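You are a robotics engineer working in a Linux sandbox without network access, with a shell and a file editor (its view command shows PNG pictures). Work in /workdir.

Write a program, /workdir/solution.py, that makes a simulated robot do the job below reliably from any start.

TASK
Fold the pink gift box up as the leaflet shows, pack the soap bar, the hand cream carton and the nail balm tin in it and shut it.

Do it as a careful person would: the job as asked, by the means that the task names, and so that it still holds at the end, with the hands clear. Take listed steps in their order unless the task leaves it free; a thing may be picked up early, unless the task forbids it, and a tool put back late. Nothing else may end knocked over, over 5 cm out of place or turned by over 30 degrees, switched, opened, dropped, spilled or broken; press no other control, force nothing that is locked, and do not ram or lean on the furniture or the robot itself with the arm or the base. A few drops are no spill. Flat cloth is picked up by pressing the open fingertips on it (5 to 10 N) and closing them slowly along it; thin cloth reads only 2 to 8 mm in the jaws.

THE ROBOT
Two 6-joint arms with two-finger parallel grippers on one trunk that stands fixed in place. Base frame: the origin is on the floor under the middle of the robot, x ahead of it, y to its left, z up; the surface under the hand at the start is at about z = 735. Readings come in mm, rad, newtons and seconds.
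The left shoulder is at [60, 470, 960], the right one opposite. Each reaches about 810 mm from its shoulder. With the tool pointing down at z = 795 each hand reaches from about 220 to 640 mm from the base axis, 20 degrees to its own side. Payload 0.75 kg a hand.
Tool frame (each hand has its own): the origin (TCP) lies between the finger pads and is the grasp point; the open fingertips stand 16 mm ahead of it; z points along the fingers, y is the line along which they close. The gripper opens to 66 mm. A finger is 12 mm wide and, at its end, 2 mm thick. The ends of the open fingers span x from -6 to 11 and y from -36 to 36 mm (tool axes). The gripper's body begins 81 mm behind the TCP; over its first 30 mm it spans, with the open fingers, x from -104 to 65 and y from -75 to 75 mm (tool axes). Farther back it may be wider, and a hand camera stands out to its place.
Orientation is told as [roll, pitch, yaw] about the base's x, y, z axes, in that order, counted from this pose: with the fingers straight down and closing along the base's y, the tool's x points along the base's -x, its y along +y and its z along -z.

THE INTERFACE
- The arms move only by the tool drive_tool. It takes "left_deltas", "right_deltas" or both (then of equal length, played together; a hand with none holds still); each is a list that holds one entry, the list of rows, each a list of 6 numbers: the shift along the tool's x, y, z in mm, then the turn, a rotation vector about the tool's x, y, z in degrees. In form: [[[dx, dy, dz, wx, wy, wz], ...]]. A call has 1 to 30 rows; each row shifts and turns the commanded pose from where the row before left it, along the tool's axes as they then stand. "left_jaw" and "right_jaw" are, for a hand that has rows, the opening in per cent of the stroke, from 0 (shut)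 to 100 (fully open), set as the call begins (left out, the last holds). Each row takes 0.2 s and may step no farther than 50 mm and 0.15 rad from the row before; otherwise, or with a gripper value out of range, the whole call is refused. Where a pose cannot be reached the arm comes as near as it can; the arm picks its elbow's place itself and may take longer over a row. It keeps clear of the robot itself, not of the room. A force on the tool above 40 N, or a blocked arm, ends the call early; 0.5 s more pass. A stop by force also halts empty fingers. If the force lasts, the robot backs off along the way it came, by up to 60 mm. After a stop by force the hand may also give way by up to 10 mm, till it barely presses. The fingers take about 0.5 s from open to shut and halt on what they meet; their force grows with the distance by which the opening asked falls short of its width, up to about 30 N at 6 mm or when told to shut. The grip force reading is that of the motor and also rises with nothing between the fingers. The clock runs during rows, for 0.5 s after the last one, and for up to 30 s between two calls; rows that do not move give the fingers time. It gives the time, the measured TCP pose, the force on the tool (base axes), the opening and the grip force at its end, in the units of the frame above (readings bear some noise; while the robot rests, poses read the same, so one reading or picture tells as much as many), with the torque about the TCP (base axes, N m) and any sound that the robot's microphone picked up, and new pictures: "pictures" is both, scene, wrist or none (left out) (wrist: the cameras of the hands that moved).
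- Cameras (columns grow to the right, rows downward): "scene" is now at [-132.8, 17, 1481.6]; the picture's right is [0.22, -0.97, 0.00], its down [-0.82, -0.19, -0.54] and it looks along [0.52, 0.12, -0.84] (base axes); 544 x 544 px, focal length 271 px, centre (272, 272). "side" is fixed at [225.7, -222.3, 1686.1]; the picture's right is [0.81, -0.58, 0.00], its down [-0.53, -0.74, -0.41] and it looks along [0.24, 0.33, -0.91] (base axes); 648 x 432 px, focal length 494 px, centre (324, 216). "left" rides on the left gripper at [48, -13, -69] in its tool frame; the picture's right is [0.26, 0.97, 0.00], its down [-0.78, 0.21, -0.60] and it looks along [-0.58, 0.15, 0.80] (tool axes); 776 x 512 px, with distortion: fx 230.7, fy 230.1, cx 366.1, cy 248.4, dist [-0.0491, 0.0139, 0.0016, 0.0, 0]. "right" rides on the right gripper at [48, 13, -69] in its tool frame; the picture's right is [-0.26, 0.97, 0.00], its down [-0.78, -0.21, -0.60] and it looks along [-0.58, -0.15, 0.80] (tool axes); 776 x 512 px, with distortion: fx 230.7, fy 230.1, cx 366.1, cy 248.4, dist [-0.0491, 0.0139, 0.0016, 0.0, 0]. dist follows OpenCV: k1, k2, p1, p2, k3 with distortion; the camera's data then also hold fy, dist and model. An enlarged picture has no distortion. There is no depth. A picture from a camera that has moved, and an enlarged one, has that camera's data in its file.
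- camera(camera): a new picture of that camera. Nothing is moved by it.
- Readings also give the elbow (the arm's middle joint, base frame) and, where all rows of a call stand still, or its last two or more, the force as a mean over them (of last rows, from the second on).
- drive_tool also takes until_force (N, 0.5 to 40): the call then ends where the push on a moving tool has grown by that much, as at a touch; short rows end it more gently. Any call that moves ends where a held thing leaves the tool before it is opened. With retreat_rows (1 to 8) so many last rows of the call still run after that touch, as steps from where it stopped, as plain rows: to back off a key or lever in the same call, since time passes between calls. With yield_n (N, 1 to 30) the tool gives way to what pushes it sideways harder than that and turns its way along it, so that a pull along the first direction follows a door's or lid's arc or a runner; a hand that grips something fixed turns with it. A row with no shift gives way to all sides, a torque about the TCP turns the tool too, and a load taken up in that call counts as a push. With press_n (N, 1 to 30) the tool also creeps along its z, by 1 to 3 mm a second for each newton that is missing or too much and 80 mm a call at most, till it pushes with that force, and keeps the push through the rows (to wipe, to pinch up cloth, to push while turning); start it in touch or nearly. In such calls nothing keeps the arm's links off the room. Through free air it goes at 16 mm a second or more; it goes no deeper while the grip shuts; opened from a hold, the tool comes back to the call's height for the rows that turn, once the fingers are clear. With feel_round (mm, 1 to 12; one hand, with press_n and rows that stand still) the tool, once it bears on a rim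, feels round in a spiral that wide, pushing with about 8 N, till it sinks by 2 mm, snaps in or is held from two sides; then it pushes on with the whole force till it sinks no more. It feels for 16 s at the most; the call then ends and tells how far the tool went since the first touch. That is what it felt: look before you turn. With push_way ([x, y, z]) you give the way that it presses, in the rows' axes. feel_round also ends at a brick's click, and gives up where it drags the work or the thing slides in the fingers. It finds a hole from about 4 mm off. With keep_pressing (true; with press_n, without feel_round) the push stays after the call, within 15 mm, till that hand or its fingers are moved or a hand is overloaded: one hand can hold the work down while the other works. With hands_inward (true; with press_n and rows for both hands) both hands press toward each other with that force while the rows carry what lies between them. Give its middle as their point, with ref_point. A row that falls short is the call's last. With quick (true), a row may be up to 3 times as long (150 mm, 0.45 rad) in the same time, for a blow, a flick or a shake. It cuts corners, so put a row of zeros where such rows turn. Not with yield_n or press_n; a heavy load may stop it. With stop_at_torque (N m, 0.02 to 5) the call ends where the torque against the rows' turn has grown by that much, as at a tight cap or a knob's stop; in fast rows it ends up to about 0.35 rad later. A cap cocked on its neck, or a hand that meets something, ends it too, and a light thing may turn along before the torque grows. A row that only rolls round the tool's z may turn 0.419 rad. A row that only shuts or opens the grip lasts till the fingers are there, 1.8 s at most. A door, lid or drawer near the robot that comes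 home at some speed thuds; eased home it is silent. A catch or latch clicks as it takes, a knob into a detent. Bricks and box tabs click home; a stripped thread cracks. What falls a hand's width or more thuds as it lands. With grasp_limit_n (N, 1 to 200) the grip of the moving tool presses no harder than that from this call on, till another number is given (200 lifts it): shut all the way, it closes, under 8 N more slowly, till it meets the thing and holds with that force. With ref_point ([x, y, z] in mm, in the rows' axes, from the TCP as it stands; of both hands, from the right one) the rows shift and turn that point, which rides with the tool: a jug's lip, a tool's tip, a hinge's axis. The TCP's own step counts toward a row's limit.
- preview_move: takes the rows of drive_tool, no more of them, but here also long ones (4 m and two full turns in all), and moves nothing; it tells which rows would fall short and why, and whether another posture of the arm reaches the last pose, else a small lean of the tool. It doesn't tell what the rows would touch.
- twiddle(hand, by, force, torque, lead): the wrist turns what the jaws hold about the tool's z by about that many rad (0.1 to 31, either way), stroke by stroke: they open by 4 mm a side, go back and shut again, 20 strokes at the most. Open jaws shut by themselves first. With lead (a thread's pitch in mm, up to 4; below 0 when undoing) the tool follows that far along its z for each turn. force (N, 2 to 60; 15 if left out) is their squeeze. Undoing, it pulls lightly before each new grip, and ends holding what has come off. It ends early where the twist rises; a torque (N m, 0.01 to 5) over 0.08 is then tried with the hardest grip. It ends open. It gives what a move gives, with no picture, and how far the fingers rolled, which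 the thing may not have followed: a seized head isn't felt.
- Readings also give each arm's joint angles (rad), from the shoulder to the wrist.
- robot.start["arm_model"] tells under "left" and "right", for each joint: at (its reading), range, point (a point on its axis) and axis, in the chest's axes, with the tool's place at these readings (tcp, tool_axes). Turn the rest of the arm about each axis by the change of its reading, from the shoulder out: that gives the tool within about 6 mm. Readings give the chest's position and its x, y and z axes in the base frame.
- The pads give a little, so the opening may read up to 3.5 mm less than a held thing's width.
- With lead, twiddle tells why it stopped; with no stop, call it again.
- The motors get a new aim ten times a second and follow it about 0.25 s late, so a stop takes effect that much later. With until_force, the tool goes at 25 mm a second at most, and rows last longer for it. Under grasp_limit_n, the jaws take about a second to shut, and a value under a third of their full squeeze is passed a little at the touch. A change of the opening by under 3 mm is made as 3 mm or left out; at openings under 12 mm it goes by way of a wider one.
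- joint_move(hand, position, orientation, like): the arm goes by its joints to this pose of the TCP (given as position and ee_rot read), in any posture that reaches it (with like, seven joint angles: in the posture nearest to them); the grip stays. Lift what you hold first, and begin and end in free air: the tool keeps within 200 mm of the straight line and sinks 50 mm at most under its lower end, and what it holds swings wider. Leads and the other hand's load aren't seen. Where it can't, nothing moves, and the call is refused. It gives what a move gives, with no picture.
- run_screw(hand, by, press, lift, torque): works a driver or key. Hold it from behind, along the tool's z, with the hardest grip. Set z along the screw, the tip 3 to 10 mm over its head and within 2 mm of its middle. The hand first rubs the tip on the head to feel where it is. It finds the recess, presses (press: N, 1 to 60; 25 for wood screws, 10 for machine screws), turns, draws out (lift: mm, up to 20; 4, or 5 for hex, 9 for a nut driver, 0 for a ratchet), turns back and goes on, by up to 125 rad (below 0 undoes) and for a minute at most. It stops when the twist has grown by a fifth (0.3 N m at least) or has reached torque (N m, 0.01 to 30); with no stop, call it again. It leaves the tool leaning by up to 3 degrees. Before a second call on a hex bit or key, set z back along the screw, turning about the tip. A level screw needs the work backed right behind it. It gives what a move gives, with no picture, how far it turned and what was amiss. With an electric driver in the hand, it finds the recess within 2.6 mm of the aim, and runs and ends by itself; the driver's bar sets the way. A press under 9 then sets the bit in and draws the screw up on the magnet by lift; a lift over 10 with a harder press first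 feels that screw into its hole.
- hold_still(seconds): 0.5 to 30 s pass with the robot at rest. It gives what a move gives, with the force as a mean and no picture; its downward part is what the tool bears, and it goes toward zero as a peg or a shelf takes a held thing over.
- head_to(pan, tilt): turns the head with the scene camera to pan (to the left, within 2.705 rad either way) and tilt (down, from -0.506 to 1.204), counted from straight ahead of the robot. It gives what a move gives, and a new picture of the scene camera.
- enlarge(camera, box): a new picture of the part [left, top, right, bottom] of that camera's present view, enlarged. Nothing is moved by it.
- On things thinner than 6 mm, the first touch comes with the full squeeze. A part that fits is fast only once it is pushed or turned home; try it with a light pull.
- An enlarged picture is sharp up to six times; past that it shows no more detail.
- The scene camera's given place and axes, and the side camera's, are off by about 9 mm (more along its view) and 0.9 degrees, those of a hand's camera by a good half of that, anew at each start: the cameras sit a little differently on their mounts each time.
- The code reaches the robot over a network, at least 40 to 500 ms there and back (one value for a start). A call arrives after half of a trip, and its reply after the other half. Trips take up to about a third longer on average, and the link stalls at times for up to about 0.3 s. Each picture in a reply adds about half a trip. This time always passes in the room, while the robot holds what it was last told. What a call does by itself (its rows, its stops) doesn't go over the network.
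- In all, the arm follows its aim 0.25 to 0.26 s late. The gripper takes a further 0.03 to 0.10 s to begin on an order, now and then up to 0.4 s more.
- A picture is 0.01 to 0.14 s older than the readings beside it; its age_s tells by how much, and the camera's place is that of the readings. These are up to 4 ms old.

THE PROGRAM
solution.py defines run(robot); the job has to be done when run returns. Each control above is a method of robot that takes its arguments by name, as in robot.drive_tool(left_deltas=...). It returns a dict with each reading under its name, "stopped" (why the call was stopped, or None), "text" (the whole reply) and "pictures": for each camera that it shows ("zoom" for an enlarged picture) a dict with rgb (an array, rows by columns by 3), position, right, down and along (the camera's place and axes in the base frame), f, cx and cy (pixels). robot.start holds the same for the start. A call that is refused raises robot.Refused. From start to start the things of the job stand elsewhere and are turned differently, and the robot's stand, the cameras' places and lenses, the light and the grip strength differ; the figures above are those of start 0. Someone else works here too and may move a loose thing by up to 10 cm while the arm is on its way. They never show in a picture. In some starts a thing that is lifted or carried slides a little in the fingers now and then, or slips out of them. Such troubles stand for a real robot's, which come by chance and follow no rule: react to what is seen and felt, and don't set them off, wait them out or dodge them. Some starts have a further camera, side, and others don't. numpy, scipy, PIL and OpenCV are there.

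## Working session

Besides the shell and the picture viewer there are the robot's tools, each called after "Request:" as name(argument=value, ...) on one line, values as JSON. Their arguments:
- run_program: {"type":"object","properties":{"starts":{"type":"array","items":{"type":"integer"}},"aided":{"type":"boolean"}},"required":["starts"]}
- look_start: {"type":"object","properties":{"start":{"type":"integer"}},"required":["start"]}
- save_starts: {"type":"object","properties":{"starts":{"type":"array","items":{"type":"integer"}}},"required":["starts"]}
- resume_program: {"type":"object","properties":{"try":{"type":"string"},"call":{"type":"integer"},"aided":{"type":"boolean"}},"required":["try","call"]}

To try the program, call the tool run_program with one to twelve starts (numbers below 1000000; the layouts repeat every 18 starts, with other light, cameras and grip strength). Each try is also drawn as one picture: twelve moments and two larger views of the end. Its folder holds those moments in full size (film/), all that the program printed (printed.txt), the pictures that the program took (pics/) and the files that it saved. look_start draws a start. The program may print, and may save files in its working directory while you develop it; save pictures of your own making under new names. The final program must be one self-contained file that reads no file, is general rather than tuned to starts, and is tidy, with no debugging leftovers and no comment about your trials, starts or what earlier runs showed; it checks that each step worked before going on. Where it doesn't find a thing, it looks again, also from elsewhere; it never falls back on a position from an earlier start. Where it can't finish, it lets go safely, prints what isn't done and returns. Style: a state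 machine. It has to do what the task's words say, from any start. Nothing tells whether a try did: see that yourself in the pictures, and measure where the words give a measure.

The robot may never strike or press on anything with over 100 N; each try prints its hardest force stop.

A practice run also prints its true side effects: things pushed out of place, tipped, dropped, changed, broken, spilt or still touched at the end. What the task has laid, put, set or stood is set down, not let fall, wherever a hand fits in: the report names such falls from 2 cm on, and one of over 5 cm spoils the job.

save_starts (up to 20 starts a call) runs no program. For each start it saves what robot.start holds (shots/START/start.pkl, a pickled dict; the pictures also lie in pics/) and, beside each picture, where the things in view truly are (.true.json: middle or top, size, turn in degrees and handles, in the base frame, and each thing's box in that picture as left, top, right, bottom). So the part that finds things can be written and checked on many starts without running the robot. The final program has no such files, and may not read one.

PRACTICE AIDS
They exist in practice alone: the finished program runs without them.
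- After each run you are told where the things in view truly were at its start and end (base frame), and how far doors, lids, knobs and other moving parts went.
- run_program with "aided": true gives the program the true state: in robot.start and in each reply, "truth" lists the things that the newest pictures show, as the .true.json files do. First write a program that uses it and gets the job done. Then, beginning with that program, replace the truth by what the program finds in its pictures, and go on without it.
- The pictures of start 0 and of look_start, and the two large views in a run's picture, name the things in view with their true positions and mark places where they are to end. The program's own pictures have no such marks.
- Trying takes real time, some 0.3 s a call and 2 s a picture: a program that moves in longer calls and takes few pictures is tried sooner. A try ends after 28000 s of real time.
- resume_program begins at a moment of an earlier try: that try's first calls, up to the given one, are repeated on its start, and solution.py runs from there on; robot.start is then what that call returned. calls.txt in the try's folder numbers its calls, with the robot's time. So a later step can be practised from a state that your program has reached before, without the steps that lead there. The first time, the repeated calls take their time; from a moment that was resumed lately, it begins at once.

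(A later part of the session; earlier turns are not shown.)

```bash
cd /workdir && cat src/e_box.py src/f_plan.py
```

```text
# ---------------------------------------------------------------- the blank
# Box frame: origin on the table under the floor's middle, x to the right, y toward the lid.

CARD = 1.5
HALF_X, HALF_Y, HEIGHT = 86.0, 59.5, 52.0


def both_halves(half):
    return half + [(-x, y) for x, y in reversed(half)]


def make_panels():
    """name: (parent, a point of the hinge, the hinge's axis, outline in the flat blank)."""
    panels = {
        "floor": (None, None, None, both_halves([(86, -59.5), (86, 59.5)])),
        "front": ("floor", (0, -59.5), (-1, 0), both_halves([(86, -111.5), (86, -59.5)])),
        "rim": ("front", (0, -111.5), (-1, 0), both_halves([(84.4, -116.2), (84.4, -111.5)])),
        "inner": ("rim", (0, -116.2), (-1, 0), both_halves([(31, -167.1), (33, -169.2), (63, -169.2), (65, -167.1),
                                                             (82, -167.1), (84.4, -116.2)])),
        "back": ("floor", (0, 59.5), (1, 0), both_halves([(86, 59.5), (86, 111.5)])),
        "lid": ("back", (0, 111.5), (1, 0), both_halves([(82.6, 111.5), (82.6, 224)])),
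        "flap": ("lid", (0, 224), (1, 0), both_halves([(78.5, 224), (66.6, 269.3)])),
    }
    for side, s in (("left", -1), ("right", 1)):
        def mirrored(outline, sy=1):
            return [(s * x, sy * y) for x, y in outline][::s * sy]
        ear = [(88, 57.2), (137.2, 57.2), (137.3, 96.2), (127.3, 116.4), (88, 116.4)]
        wing = [(82.6, 117.2), (92.5, 119.9), (100.4, 125.2), (107.6, 132.9), (115.9, 144.4), (127.6, 167.3),
                (127.6, 203), (82.6, 220.5)]
        wall = [(86, -57.2), (138.5, -57.2), (138.5, 57.2), (86, 57.2)]
        panels[side] = ("floor", (s * 86, 0), (0, -s), mirrored(wall))
        panels[side + " front ear"] = (side, (0, -57.2), (-1, 0), mirrored(ear, -1))
        panels[side + " back ear"] = (side, (0, 57.2), (1, 0), mirrored(ear))
        panels[side + " wing"] = ("lid", (s * 82.6, 0), (0, -s), mirrored(wing))
    return panels


PANELS = make_panels()
OUTLINE = np.array(both_halves([
    (31, -167.1), (33, -169.2), (63, -169.2), (65, -167.1), (82, -167.1), (84.4, -116.6), (88, -116.4),
    (127.3, -116.4), (137.3, -96.2), (137.2, -57), (138.5, -57), (138.5, 57), (137.2, 57), (137.3, 96.2),
    (127.3, 116.4), (88, 116.4), (82.6, 117.2), (92.5, 119.9), (100.4, 125.2), (107.6, 132.9), (115.9, 144.4),
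    (127.6, 167.3), (127.6, 203), (82.6, 220.5), (78.5, 224), (66.6, 269.3)]))


def outline_samples(polygon, step=4.0):
    """Points along a counter-clockwise polygon, clear of its corners, with the edges' directions."""
    points, directions = [], []
    for a, b in zip(polygon, np.roll(polygon, -1, 0)):
        length = np.linalg.norm(b - a)
        if length > 8:
            for share in np.linspace(2.5 / length, 1 - 2.5 / length, max(2, int(length / step))):
                points.append(a + (b - a) * share)
                directions.append((b - a) / length)
    return np.array(points), np.array(directions)


def box_pose(x, y, yaw):
    return Pose((x, y, TABLE), turn(UP, yaw))


def panel_points(outline):
    """Points on a panel: close together along its rim, wider apart inside."""
    outline = np.array(outline, float)
    rim = [a + (b - a) * share for a, b in zip(outline, np.roll(outline, -1, 0))
           for share in np.arange(0, 1, 4 / max(4, np.linalg.norm(b - a)))]
    (x0, y0), (x1, y1) = outline.min(0), outline.max(0)
    inside = [(x, y) for x in np.arange(x0 + 5, x1, 9) for y in np.arange(y0 + 5, y1, 9)
              if cv2.pointPolygonTest(outline.astype(np.float32), (x, y), True) > 2]
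    return np.c_[rim + inside, np.zeros(len(rim + inside))]


PANEL_POINTS = {name: panel_points(panel[3]) for name, panel in PANELS.items()}


class Carton:
    """The box: its place and the angle of each crease, from 0 (flat) to 90 degrees (folded)."""

    def __init__(self, pose, angles=None):
        self.pose = pose
        self.angles = dict(angles or dict.fromkeys(PANELS, 0.0))

    def bent(self, changes):
        return Carton(self.pose, {**self.angles, **changes})

    def frame(self, name):
        """Takes a panel's points of the flat blank to where they are now."""
        parent, point, axis, _ = PANELS[name]
        if parent is None:
            return self.pose @ Pose(UP * CARD / 2)
        return self.frame(parent) @ pivot(vec(*point, 0), vec(*axis, 0), self.angles[name])

    def swing(self, name, degrees):
        """The motion of a panel whose crease turns by so much."""
        parent, point, axis, _ = PANELS[name]
        frame = self.frame(parent)
        return pivot(frame(vec(*point, 0)), frame.R @ vec(*axis, 0), degrees)

    def points(self, names=PANELS):
        return np.vstack([self.frame(name)(PANEL_POINTS[name]) for name in names] + [np.empty((0, 3))])


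def fit_flat(view, box, radii):
    """The camera's pose from the flat blank's outline: pose, weight matrix, number of edge points met."""
    flat, directions = outline_samples(OUTLINE)
    points = box(np.c_[flat, np.full(len(flat), CARD)])
    onward = points + np.c_[directions, np.zeros(len(flat))] @ box.R.T
    x = np.zeros(6)
    for radius in radii:
        pose = view.pose.nudged(x)
        uv = view.project(points, pose)
        normals = unit(view.project(onward, pose) - uv + 1e-9)[:, ::-1] * (-1, 1)
        offsets = np.arange(-radius - 4, radius + 4.1, 0.5)
        lines = uv[:, None] + offsets[:, None] * normals[:, None]
        pink, light = view.sample(view.pink, lines), view.sample(view.light, lines)
        drop = (pink[:, 4:-12] + pink[:, 6:-10] - pink[:, 10:-6] - pink[:, 12:-4]) / 2
        drop[(light[:, 16:] < 80) | (light[:, :-16] < 80)] = 0
        strength, shift = steepest(drop, offsets[8:-8])
        seen = (strength > 0.025) & view.shows(points, pose, radius + 4)
        edges = uv + shift[:, None] * normals

        def misfit(x):
            across = ((view.project(points[seen], view.pose.nudged(x)) - edges[seen]) * normals[seen]).sum(1)
            return np.r_[across, x[:3] / 30, x[3:] / 0.1]
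        fit = least_squares(misfit, x, loss="soft_l1" if radius > 6 else "cauchy", f_scale=max(0.5, radius / 8),
                            x_scale=[1, 1, 1, 0.005, 0.005, 0.005])
        x = fit.x
    spread = 0.25 * np.linalg.inv(fit.jac.T @ fit.jac) + np.diag([0.3] * 3 + [0.001] * 3) ** 2
    return view.pose.nudged(x), np.linalg.cholesky(np.linalg.inv(spread)).T, int((np.abs(fit.fun[:-6]) < 1).sum())


# ---------------------------------------------------------------- clearance and the choice of postures

class Solid:
    """A convex body."""

    def __init__(self, corners):
        self.corners = np.array(corners, float)
        self.planes = np.unique(ConvexHull(self.corners).equations.round(5), axis=0)

    def distance(self, points):
        return (points @ self.planes[:, :3].T + self.planes[:, 3]).max(-1).min(initial=FAR)

    def edge_points(self, step):
        on = np.abs(self.corners @ self.planes[:, :3].T + self.planes[:, 3]) < 0.02
        return np.vstack([np.linspace(a, b, 2 + int(np.linalg.norm(b - a) / step))
                          for i, a in enumerate(self.corners) for j, b in enumerate(self.corners[:i])
                          if (on[i] & on[j]).sum() > 1])


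def block(xs, ys, zs):
    return Solid([(x, y, z) for x in xs for y in ys for z in zs])


FAR = 60.0
FINGER = Solid(np.vstack([finger_corners(1, 0, 65), finger_corners(1, 0, 65)[4:] - (0, 0, 32)]))
BODY = [block((-32, 32), (-76, 76), (-125, -80)), block((-38, 38), (-38, 38), (-235, -80)),
        block((25, 66), (-30, 30), (-105, -62)), block((-118, -30), (-33, 33), (-142, -88))]
BODY_POINTS = np.vstack([part.edge_points(16) for part in BODY])
FINGER_POINTS = FINGER.edge_points(10)
PLATFORM = block((-400, 190), (-620, 620), (TABLE - 50, 843))
FOREARM = 38.0
BALLS = np.array([(3, 1, 6, 12), (3, 4, -16, 18), (0, 10, -44, 26), (3, -1, 6, 12), (3, -4, -16, 18), (0, -10, -44, 26),
                  (0, 52, -100, 34), (0, -52, -100, 34), (0, 0, -100, 44), (45, 0, -84, 35), (-55, 0, -115, 38),
                  (-92, 0, -115, 38), (0, 0, -150, 44), (0, 0, -200, 44)], float)
RADII = np.r_[BALLS[:, 3], [FOREARM] * 6]


def balls(p, R, gap, elbow):
    """The middles of the balls that cover a hand and its forearm, for one pose or for many."""
    spread = np.sign(BALLS[:, 1]) * (np.arange(len(BALLS)) < 6) * np.asarray(gap, float)[..., None] / 2
    hand = p[..., None, :] + (BALLS[:, :3] + spread[..., None] * vec(0, 1, 0)) @ R.swapaxes(-1, -2)
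    wrist = hand[..., -1:, :]
    return np.concatenate([hand, wrist + (elbow[..., None, :] - wrist) * np.linspace(1 / 6, 1, 6)[:, None]], -2)


def apart(many, one):
    """The room between each of many sets of balls and all of some others."""
    one = one.reshape(-1, len(RADII), 3)
    gaps = cdist(many.reshape(-1, 3), one.reshape(-1, 3)) - np.tile(RADII, len(one))
    return (gaps.min(1).reshape(len(many), -1, len(RADII)) - RADII).min((1, 2))


def hand_points(gap):
    finger = FINGER_POINTS + (0, gap / 2, 0)
    return np.vstack([finger, finger * (1, -1, 1), BODY_POINTS])


def hand_distance(pose, gap, points, fingers=True):
    """How far points are from the hand's body and, if asked, from its fingers."""
    local = (points - pose.p) @ pose.R
    local[:, 1] = np.abs(local[:, 1])
    local = local[(np.abs(local - (-25, 0, -110)) < (125, 105, 155)).all(1)]
    distance = min(part.distance(local) for part in BODY)
    return min(distance, FINGER.distance(local - (0, gap / 2, 0))) if fingers else distance


def crowding(room):
    return np.where(room < 8, np.inf, (np.maximum(0, 40 - room) / 16) ** 2)


class Stage:
    """A moment of a planned move: the box as it is then and the panels that the fingers may touch."""

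    def __init__(self, carton, touch=()):
        self.shunned = carton.points([name for name in PANELS if name not in touch])
        self.everything = np.vstack([self.shunned, carton.points(touch)])


class Plan:
    """One way to do a move: an arm with one pose and one gap of the jaws for each stage."""

    def __init__(self, arm, poses, gaps, cost=0.0, **details):
        self.arm, self.poses, self.effort = arm, poses, cost
        self.gaps = np.broadcast_to(gaps, len(poses))
        self.path = self.bulk = self.cost = self.room = None
        self.__dict__.update(details)


class Planner(Motion):
    """Picks postures that reach well and keep clear, and travels between them."""

    def __init__(self, robot):
        super().__init__(robot)
        self.carton = None
        self.fixtures = [PLATFORM]

    def other(self, arm):
        return self.arms["right" if arm.side == "left" else "left"]

    def clearance(self, pose, gap, forearm, stage):
        """The least spare room in mm; the fingers may come closer to the box and the table than the rest."""
        points = pose(hand_points(gap))
        return min(points[-len(BODY_POINTS):, 2].min() - TABLE - 6,
                   min(fixture.distance(points) for fixture in self.fixtures) - 6,
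                   min(fixture.distance(forearm) for fixture in self.fixtures) - FOREARM + 5,
                   hand_distance(pose, gap, stage.shunned) * 2 - 2,
                   hand_distance(pose, gap, stage.everything, False) - 4,
                   cdist(forearm, stage.everything[::6]).min(initial=2 * FAR) - FOREARM)

    def bulk(self, arm, q=None, gap=None):
        pose, pivots, _ = arm.frames((arm.q if q is None else q) + arm.errors[:6])
        return balls(pose.p, pose.R, arm.gap if gap is None else gap, pivots[2])

    def rank(self, plans):
        """Gives each plan its joint path and adds the cost of stretching and of a straight wrist; best first."""
        ranked = []
        for arm in self.arms.values():
            own = [plan for plan in plans if plan.arm is arm]
            if not own:
                continue
            p = np.array([[pose.p for pose in plan.poses] for plan in own])
            R = np.array([[pose.R for pose in plan.poses] for plan in own])
            q, span, elbow = arm.postures(p, R)
            bulks = balls(p, R, np.array([plan.gaps for plan in own]), elbow)
            q = np.unwrap(q, axis=2)
            spare = np.minimum(q - arm.limits[:, 0], arm.limits[:, 1] - q).min((2, 3))
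            bend = np.abs(q[..., 4]).min(2)
            twist = np.abs(np.diff(q[..., 3], axis=2)).sum(2)
            cost = (np.maximum(0, span.max(1) - 540) / 25) ** 2 + (np.maximum(0, 0.65 - bend) / 0.2) ** 2 \
                + 0.6 * twist + 0.25 * np.abs(q[..., 3]).max(2) ** 2 + 0.5 * (q[..., 0, 4] < 0) + np.maximum(0, 0.4 - spare) * 4
            cost[(spare < 0.1) | (bend < 0.22) | (span.max(1) > 594)] = np.inf
            for plan, paths, bulk, costs in zip(own, q.swapaxes(0, 1), bulks, cost.T):
                if np.isfinite(costs.min()):
                    plan.path, plan.bulk, plan.cost = paths[costs.argmin()], bulk, plan.effort + costs.min()
                    ranked.append(plan)
        return sorted(ranked, key=lambda plan: plan.cost)

    def fits(self, plan, stages):
        """Whether a plan keeps clear of the box and the furniture; a tight one costs more."""
        if plan.room is None:
            plan.room = FAR
            for i in np.argsort(-np.abs(np.arange(len(stages)) - len(stages) / 2.1)):
                plan.room = min(plan.room, self.clearance(plan.poses[i], plan.gaps[i], plan.bulk[i, -7:], stages[i]))
                if plan.room < 0:
                    return False
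            plan.cost += (max(0, 14 - plan.room) / 7) ** 2
        return plan.room >= 0

    def best(self, plans, stages, other=None, count=1):
        """The best few plans that keep clear of everything, the other hand's bulk included."""
        plans, found = self.rank(plans), []
        if other is not None and plans:
            for plan, cost in zip(plans, crowding(apart(np.array([plan.bulk for plan in plans]), other))):
                plan.cost += cost
        for plan in sorted(plans, key=lambda plan: plan.cost):
            if plan.cost >= (found[count - 1].cost if len(found) >= count else np.inf):
                break
            if self.fits(plan, stages):
                found = sorted(found + [plan], key=lambda plan: plan.cost)
        return found[:count]

    def choose(self, plans, stages, what, other=None):
        found = self.best(plans, stages, other)
        if not found:
            raise Trouble(f"no hand can get at {what}")
        return found[0]

    def pair(self, works, holds, stages):
        """The best plan of work together with a plan for the other hand to hold the box meanwhile."""
        best = (np.inf, None, None)
        for arm in self.arms.values():
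            own = [hold for hold in holds if hold.arm is not arm]
            if not own:
                continue
            bulks = np.array([hold.bulk[-1] for hold in own])
            for work in (work for work in works if work.arm is arm):
                if work.cost >= best[0]:
                    break
                extra = work.cost + crowding(apart(bulks, work.bulk))
                costs = extra + 0.5 * np.array([hold.cost for hold in own])
                for i in np.argsort(costs):
                    if costs[i] >= best[0]:
                        break
                    if self.fits(own[i], stages) and extra[i] + 0.5 * own[i].cost < best[0]:
                        best = (extra[i] + 0.5 * own[i].cost, work, own[i])
        return best

    def travel(self, arm, q, gap=None, load=0.0):
        """Goes to a posture by the joints, as high as it takes; `load` is how far a held thing stands out."""
        stage, other, widest = Stage(self.carton), self.bulk(self.other(arm)), max(arm.gap, gap or 0)

        def room(q):
            pose = arm.true_pose(q)
            tip = pose(TIP)
            bulk = self.bulk(arm, q, widest)
            spare = min(self.clearance(pose, widest, bulk[-7:], stage), apart(bulk[None], other)[0] - 5, tip[2] - TABLE - 8)
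            if load:
                spare = min(spare, cdist([tip], stage.shunned).min() - load, min(f.distance(tip[None]) for f in self.fixtures) - load)
            return spare

        def raised(q, height):
            return q - vec(0, height / max(300, np.linalg.norm(arm.frames(q)[0].p - arm.pivots[1])), 0, 0, 0, 0)
        start, best = arm.q_goal, (-np.inf, None)
        wanted = min(25, room(start) - 1, room(q) - 1)
        for first, last in ((0, 0), (40, 40), (0, 90), (90, 0), (90, 90), (160, 60), (60, 160), (160, 160), (250, 250)):
            corners = [start, raised(start, first), raised(q, last), q]
            path = np.vstack([np.linspace(a, b, 2 + int(np.abs((b - a) * JOINT_PACE).max() / 0.08))[1:]
                              for a, b in zip(corners, corners[1:]) if (a != b).any()] + [q])
            best = max(best, (min(map(room, path)), path), key=lambda way: way[0])
            if best[0] >= wanted:
                break
        if best[0] < min(wanted, 0) - 3:
            raise Trouble(f"the {arm.side} hand finds no free way")
        return self.glide(arm, best[1], gap)

    def glide(self, arm, path, gap=None):
        """Follows a joint path, starting and ending gently."""
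        path = np.vstack([arm.q_goal, path])
        way = np.r_[0, np.cumsum(np.abs(np.diff(path, axis=0) * JOINT_PACE).max(1) + 1e-9)]
        count = int(way[-1] / 0.085) + 3
        marks = way[-1] * (0.5 - 0.5 * np.cos(np.pi * np.arange(1, count + 1) / count))
        rows = np.stack([np.interp(marks, way, joint) for joint in path.T], 1)
        return self.play({arm: rows}, {arm: np.zeros(3)}, None if gap is None else {arm: gap}, free=True)

    def park(self, arm):
        """Takes a hand out of the way and out of the pictures."""
        q = self.posture(arm, Pose((330, arm.sign * 420, 1000), TOOL_DOWN))
        q[5] = np.clip(arm.q_goal[5], -1.5, 1.5)
        if np.abs(q - arm.q_goal)[:3].max() > 0.1:
            self.travel(arm, q)
```

```bash
cd /workdir && cat dev/devkit.py dev/fake.py dev/e23.py
```

```text
import pickle
np.set_printoptions(suppress=True,linewidth=200,precision=1)
NAMES={'pink gift box left side':'left','pink gift box right side':'right','pink gift box front wall':'front','pink gift box wall top':'rim','pink gift box inner wall':'inner','pink gift box back wall':'back','pink gift box lid':'lid','pink gift box lid flap':'flap','pink gift box left lid wing':'left wing','pink gift box right lid wing':'right wing','pink gift box left front ear':'left front ear','pink gift box right front ear':'right front ear','pink gift box left back ear':'left back ear','pink gift box right back ear':'right back ear'}
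def true_box(reply):
    T={t['name']:t for t in reply.get('truth',[])}
    ang={NAMES[n]:t['now'] for n,t in T.items() if n in NAMES}
    b=T.get('pink gift box')
    return b,ang
def tool_R(box,yaw,lean_to=0,lean=0):
    "yaw 0: tool x toward box -y; fingers point toward box azimuth lean_to by lean"
    R=turn(vec(sind(lean_to),-cosd(lean_to),0),lean)@turn(UP,yaw+90)@TOOL_DOWN
    return box.R@R
def lens(p):
    v=View(p); v.rgb=v.smooth=v.light=v.pink=None; return v
class Count:
    def __init__(s,r,n=0): s._r=r; s.n=n; s.start=r.start; s.Refused=r.Refused
    def __getattr__(s,k):
        f=getattr(s._r,k)
        def g(**kw): s.n+=1; return f(**kw)
        return g
def _plain(o,memo):
    if isinstance(o,dict): return {'__d':[(_plain(k,memo),_plain(v,memo)) for k,v in o.items()]}
    if isinstance(o,(list,tuple)): return type(o)(_plain(v,memo) for v in o)
    if type(o).__name__ in globals() and hasattr(o,'__dict__') and not isinstance(o,np.ndarray):
        if id(o) in memo: return {'__r':id(o)}
        memo[id(o)]=1
        return {'__c':type(o).__name__,'id':id(o),'v':_plain({k:v for k,v in o.__dict__.items() if k not in('robot','reply','out','rgb','smooth','light','pink')},memo)}
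    return o
def _build(o,memo):
    if isinstance(o,dict):
        if '__d' in o: return {_build(k,memo):_build(v,memo) for k,v in o['__d']}
        if '__r' in o: return memo[o['__r']]
        x=memo[o['id']]=object.__new__(globals()[o['__c']]); x.__dict__.update(_build(o['v'],memo)); return x
    if isinstance(o,(list,tuple)): return type(o)(_build(v,memo) for v in o)
    return o
def resume(robot):
    import base64
    m=object.__new__(Dev); m.__dict__.update(_build(pickle.loads(base64.b64decode(CK)),{})); m.robot=Count(robot,CKN); m.reply=robot.start; m.out=open('out.txt','w'); m.fixtures=[PLATFORM]; m.carton=getattr(m,'carton',None) or Carton(m.box); return m
class Dev(Planner):
    def __init__(s,robot):
        super().__init__(Count(robot)); s.cams={k:lens(robot.start['pictures'][k]) for k in('scene','side')}; s.L=s.arms['left']; s.R=s.arms['right']; s.out=open('out.txt','w')
    def say(s,*a): print(*a,file=s.out); s.out.flush()
    def park_q(s,arm): return s.posture(arm,Pose((330,arm.sign*400,980),TOOL_DOWN))
    def calib(s):
        for arm in s.arms.values():
            arm.mount,q=find_mount(s.robot.start['pictures'][arm.side],arm.sign)
        b,_=true_box(s.robot.start); P=np.array(POSES); k=np.argmin(np.abs(P[:,:2]-b['centre'][:2]).sum(1))
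        s.box=box=box_pose(P[k,0],P[k,1],np.degrees(P[k,2])); s.carton=Carton(box)
        s.swing({a:s.park_q(a) for a in s.arms.values()})
        for arm in s.arms.values():
            d=np.degrees(np.arctan2(*(box.p-arm.pivots[1])[1::-1]))-np.degrees(P[k,2])
            for (x,y,z),yaw,lt,ln in (((0,110,190),0,d,15 if arm.sign>0 else 35),((-arm.sign*30,70,110),-50*arm.sign,d,20),((arm.sign*10,90,120),50*arm.sign,d+60,25),((-arm.sign*50,60,110),0,d-60,25),((0,130,100),0,d,10),((60,40,130),20,d+30,30)):
                q=s.posture(arm,tool_pose(box((x,y,z)),tool_R(box,yaw,lt,ln)))
                if q is None or q[4]<0.25: s.say('skip',arm.side,x,y,z,q); continue
                s.swing({arm:q})
                v=View(s.robot.camera(camera=arm.side)['pictures'][arm.side],arm.camera_pose())
                pose,W,n=fit_flat(v,box,(30,20,12,6,3,3))
                arm.sightings.append((arm.q,pose,W)); e=arm.calibrate()
                s.say(arm.side,n,v.pose.twist_to(pose)[:3],e,(arm.q-q)*1000)
            s.swing({arm:s.park_q(arm)})
            s.say((arm.errors/ERROR_SPREAD),arm.droop)
    def dump(s,name):
        d={k:v for k,v in s.__dict__.items() if k not in('robot','reply','out')}
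        open(f'ck_{name}_{s.robot.n}.pkl','wb').write(pickle.dumps(_plain(d,{})))
    def shot(s,tag='',cam='side',w=200,at=(0,30,20)):
        c=s.cams[cam]; u=c.project(s.box(at)); k=c.focal[0]/np.linalg.norm(s.box(at)-c.pose.p); h=w*k*c.size[1]/c.size[0]; w=w*k
        u=np.clip(u,[w+1,h+1],np.array(c.size)-[w+1,h+1])
        r=s.robot.enlarge(camera=cam,box=[int(u[0]-w),int(u[1]-h),int(u[0]+w),int(u[1]+h)])
        b,ang=true_box(r)
        s.say(tag,'|',b and (b['centre'],b['yaw'],b['tilt']),{k:v for k,v in ang.items() if abs(v)>0.5})
        return r
    def tip(s,arm,at=TIP): return s.box.inv()(arm.true_pose()(at))
POSES=[[322.6542, 89.7177, -0.9133], [359.2501, 98.5343, -1.1374], [311.5915, 27.4133, -1.3888], [337.2598, 19.2706, -0.8961], [326.2471, 66.864, -0.9494], [343.6553, 33.2092, -1.2382], [333.7727, 70.3689, -0.9584], [329.5497, 217.1344, -0.5335], [326.5962, 226.9468, -0.966], [354.2162, 64.5819, -1.0117], [359.8326, -26.5564, -0.8777], [337.3098, 142.2777, -0.4513], [261.3836, 169.7177, -0.8503], [274.2034, 148.5849, -1.4049], [279.7234, -8.7714, -1.8111], [359.7877, 235.8676, -0.9612], [316.0995, 255.331, -1.1564], [334.6753, 166.4034, -0.8915]]
def brief(ang): return ' '.join(f"{''.join(w[0] for w in k.split()) if ' ' in k else k[:3]}={ang[k]:.0f}" for k in PANELS if abs(ang.get(k,0))>1.5)
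def wshot(m,arm,tag=''):
    r=m.robot.camera(camera=arm.side); b,ang=true_box(r)
    m.say(tag,'|',b and (b['centre'],b['yaw'],b['tilt']),brief(ang))
    return ang

def truth_carton(reply,old):
    T={t['name']:t for t in reply.get('truth',[])}
    b,ang=true_box(reply)
    c=Carton(old.pose,{**old.angles,**ang}); obs=[]
    for n,t in T.items():
        if n in NAMES:
            k=NAMES[n]; o=np.array(PANELS[k][3]); mid=(o.min(0)+o.max(0))/2
            if k in('front','back','lid','left','right') or 'ear' in k:
                obs.append((c.pose.inv()(c.frame(k)(vec(*mid,0))),vec(*t['centre'])))
    if len(obs)<2: return c
    A,B=np.array(obs).swapaxes(0,1)
    y0=np.degrees(np.arctan2(old.pose.R[1,0],old.pose.R[0,0]))
    f=least_squares(lambda x:(box_pose(*x)(A)-B)[:,:2].ravel(),[old.pose.p[0],old.pose.p[1],y0])
    c.pose=box_pose(*f.x); return c
def look(m,tag='',cam='scene',w=230,at=(0,30,40)):
    m.box=m.carton.pose
    c=m.cams[cam]; u=c.project(m.box(at)); k=c.focal[0]/np.linalg.norm(m.box(at)-c.pose.p); h=w*k*c.size[1]/c.size[0]; w=w*k
    u=np.clip(u,[w+1,h+1],np.array(c.size)-[w+1,h+1])
    r=m.robot.enlarge(camera=cam,box=[int(u[0]-w),int(u[1]-h),int(u[0]+w),int(u[1]+h)])
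    new=truth_carton(r,m.carton); d=m.carton.pose.inv()@new.pose; b,_=true_box(r)
    m.say(tag,'| moved',d.p[:2],np.degrees(rotvec(d.R))[2].round(1),'tilt',b and b['tilt'],brief(new.angles))
    m.carton=new; m.box=new.pose
    return r
def why(m,plans,stages,n=3):
    ranked=m.rank(plans); m.say('why: ranked',len(ranked),'of',len(plans))
    rows=[]
    for p in ranked[:60]:
        T=[]
        for pose,gap,bulk,st in zip(p.poses,p.gaps,p.bulk,stages):
            pts=pose(hand_points(gap)); fa=bulk[-7:]
            T.append([pts[-len(BODY_POINTS):,2].min()-TABLE-6,min(f.distance(pts) for f in m.fixtures)-6,min(f.distance(fa) for f in m.fixtures)-FOREARM+5,hand_distance(pose,gap,st.shunned)*2-2,hand_distance(pose,gap,st.everything,False)-4,cdist(fa,st.everything[::6]).min()-FOREARM])
        rows.append((np.min(T),p,np.array(T)))
    for r,p,T in sorted(rows,key=lambda x:-x[0])[:n]:
        report(m,p,'  '); m.say('    table,fix,forefix,finger,body,fore',T.min(0),T.argmin(0))
def flog(m,arm,t,keys=('front','rim','inner')):
    r=m.robot.camera(camera=arm.side); b,ang=true_box(r)
    m.say(t,m.tip(arm),m.carton.pose.R.T@arm.force,arm.gap,m.reply[arm.side+'_gripper_force'],'|',b and b['tilt'],[ang.get(k) for k in keys]); return ang
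# dry run of solution.py against a kinematic stand-in
import sys,pickle,numpy as np,os
sys.path.insert(0,'/workdir/tmp'); from truth import start
os.makedirs('/tmp/fake',exist_ok=True); src=open('/workdir/solution.py').read(); os.chdir('/tmp/fake')
G={'__name__':'sol'}; exec(compile(src,'/workdir/solution.py','exec'),G)
class Fake:
    class Refused(Exception): pass
    def __init__(s,i): s.start=start(i)
    def __getattr__(s,k): return lambda **kw:{}
def play(self,paths,pushes=None,jaws=None,rest=1,free=False,**o):
    for a,p in paths.items():
        if len(p): a.q=np.array(p[-1]); a.q_goal=a.q.copy()
    for a,g in (jaws or {}).items(): a.gap=g
    self.reply={'left_gripper_force':0,'right_gripper_force':0,'text':''}
    return True
G['Motion'].play=play; G['wshot']=lambda *a,**k:{}
def look(m,tag='',**k):
    A=m.carton.angles; m.box=m.carton.pose
    if tag=='started': A['left' if A['left']<1 else 'right']=15
    elif tag=='wall': A['left' if A['left']<50 else 'right']=86
    elif tag in A: A[tag]=88
    elif tag in G.get('FAKE',{}): A.update(G['FAKE'][tag])
G['look']=look
try: G['run'](Fake(int(sys.argv[1])))
finally: print(open('out.txt').read())
def run(robot):
    m=resume(robot)
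    shut_lid(m)
```

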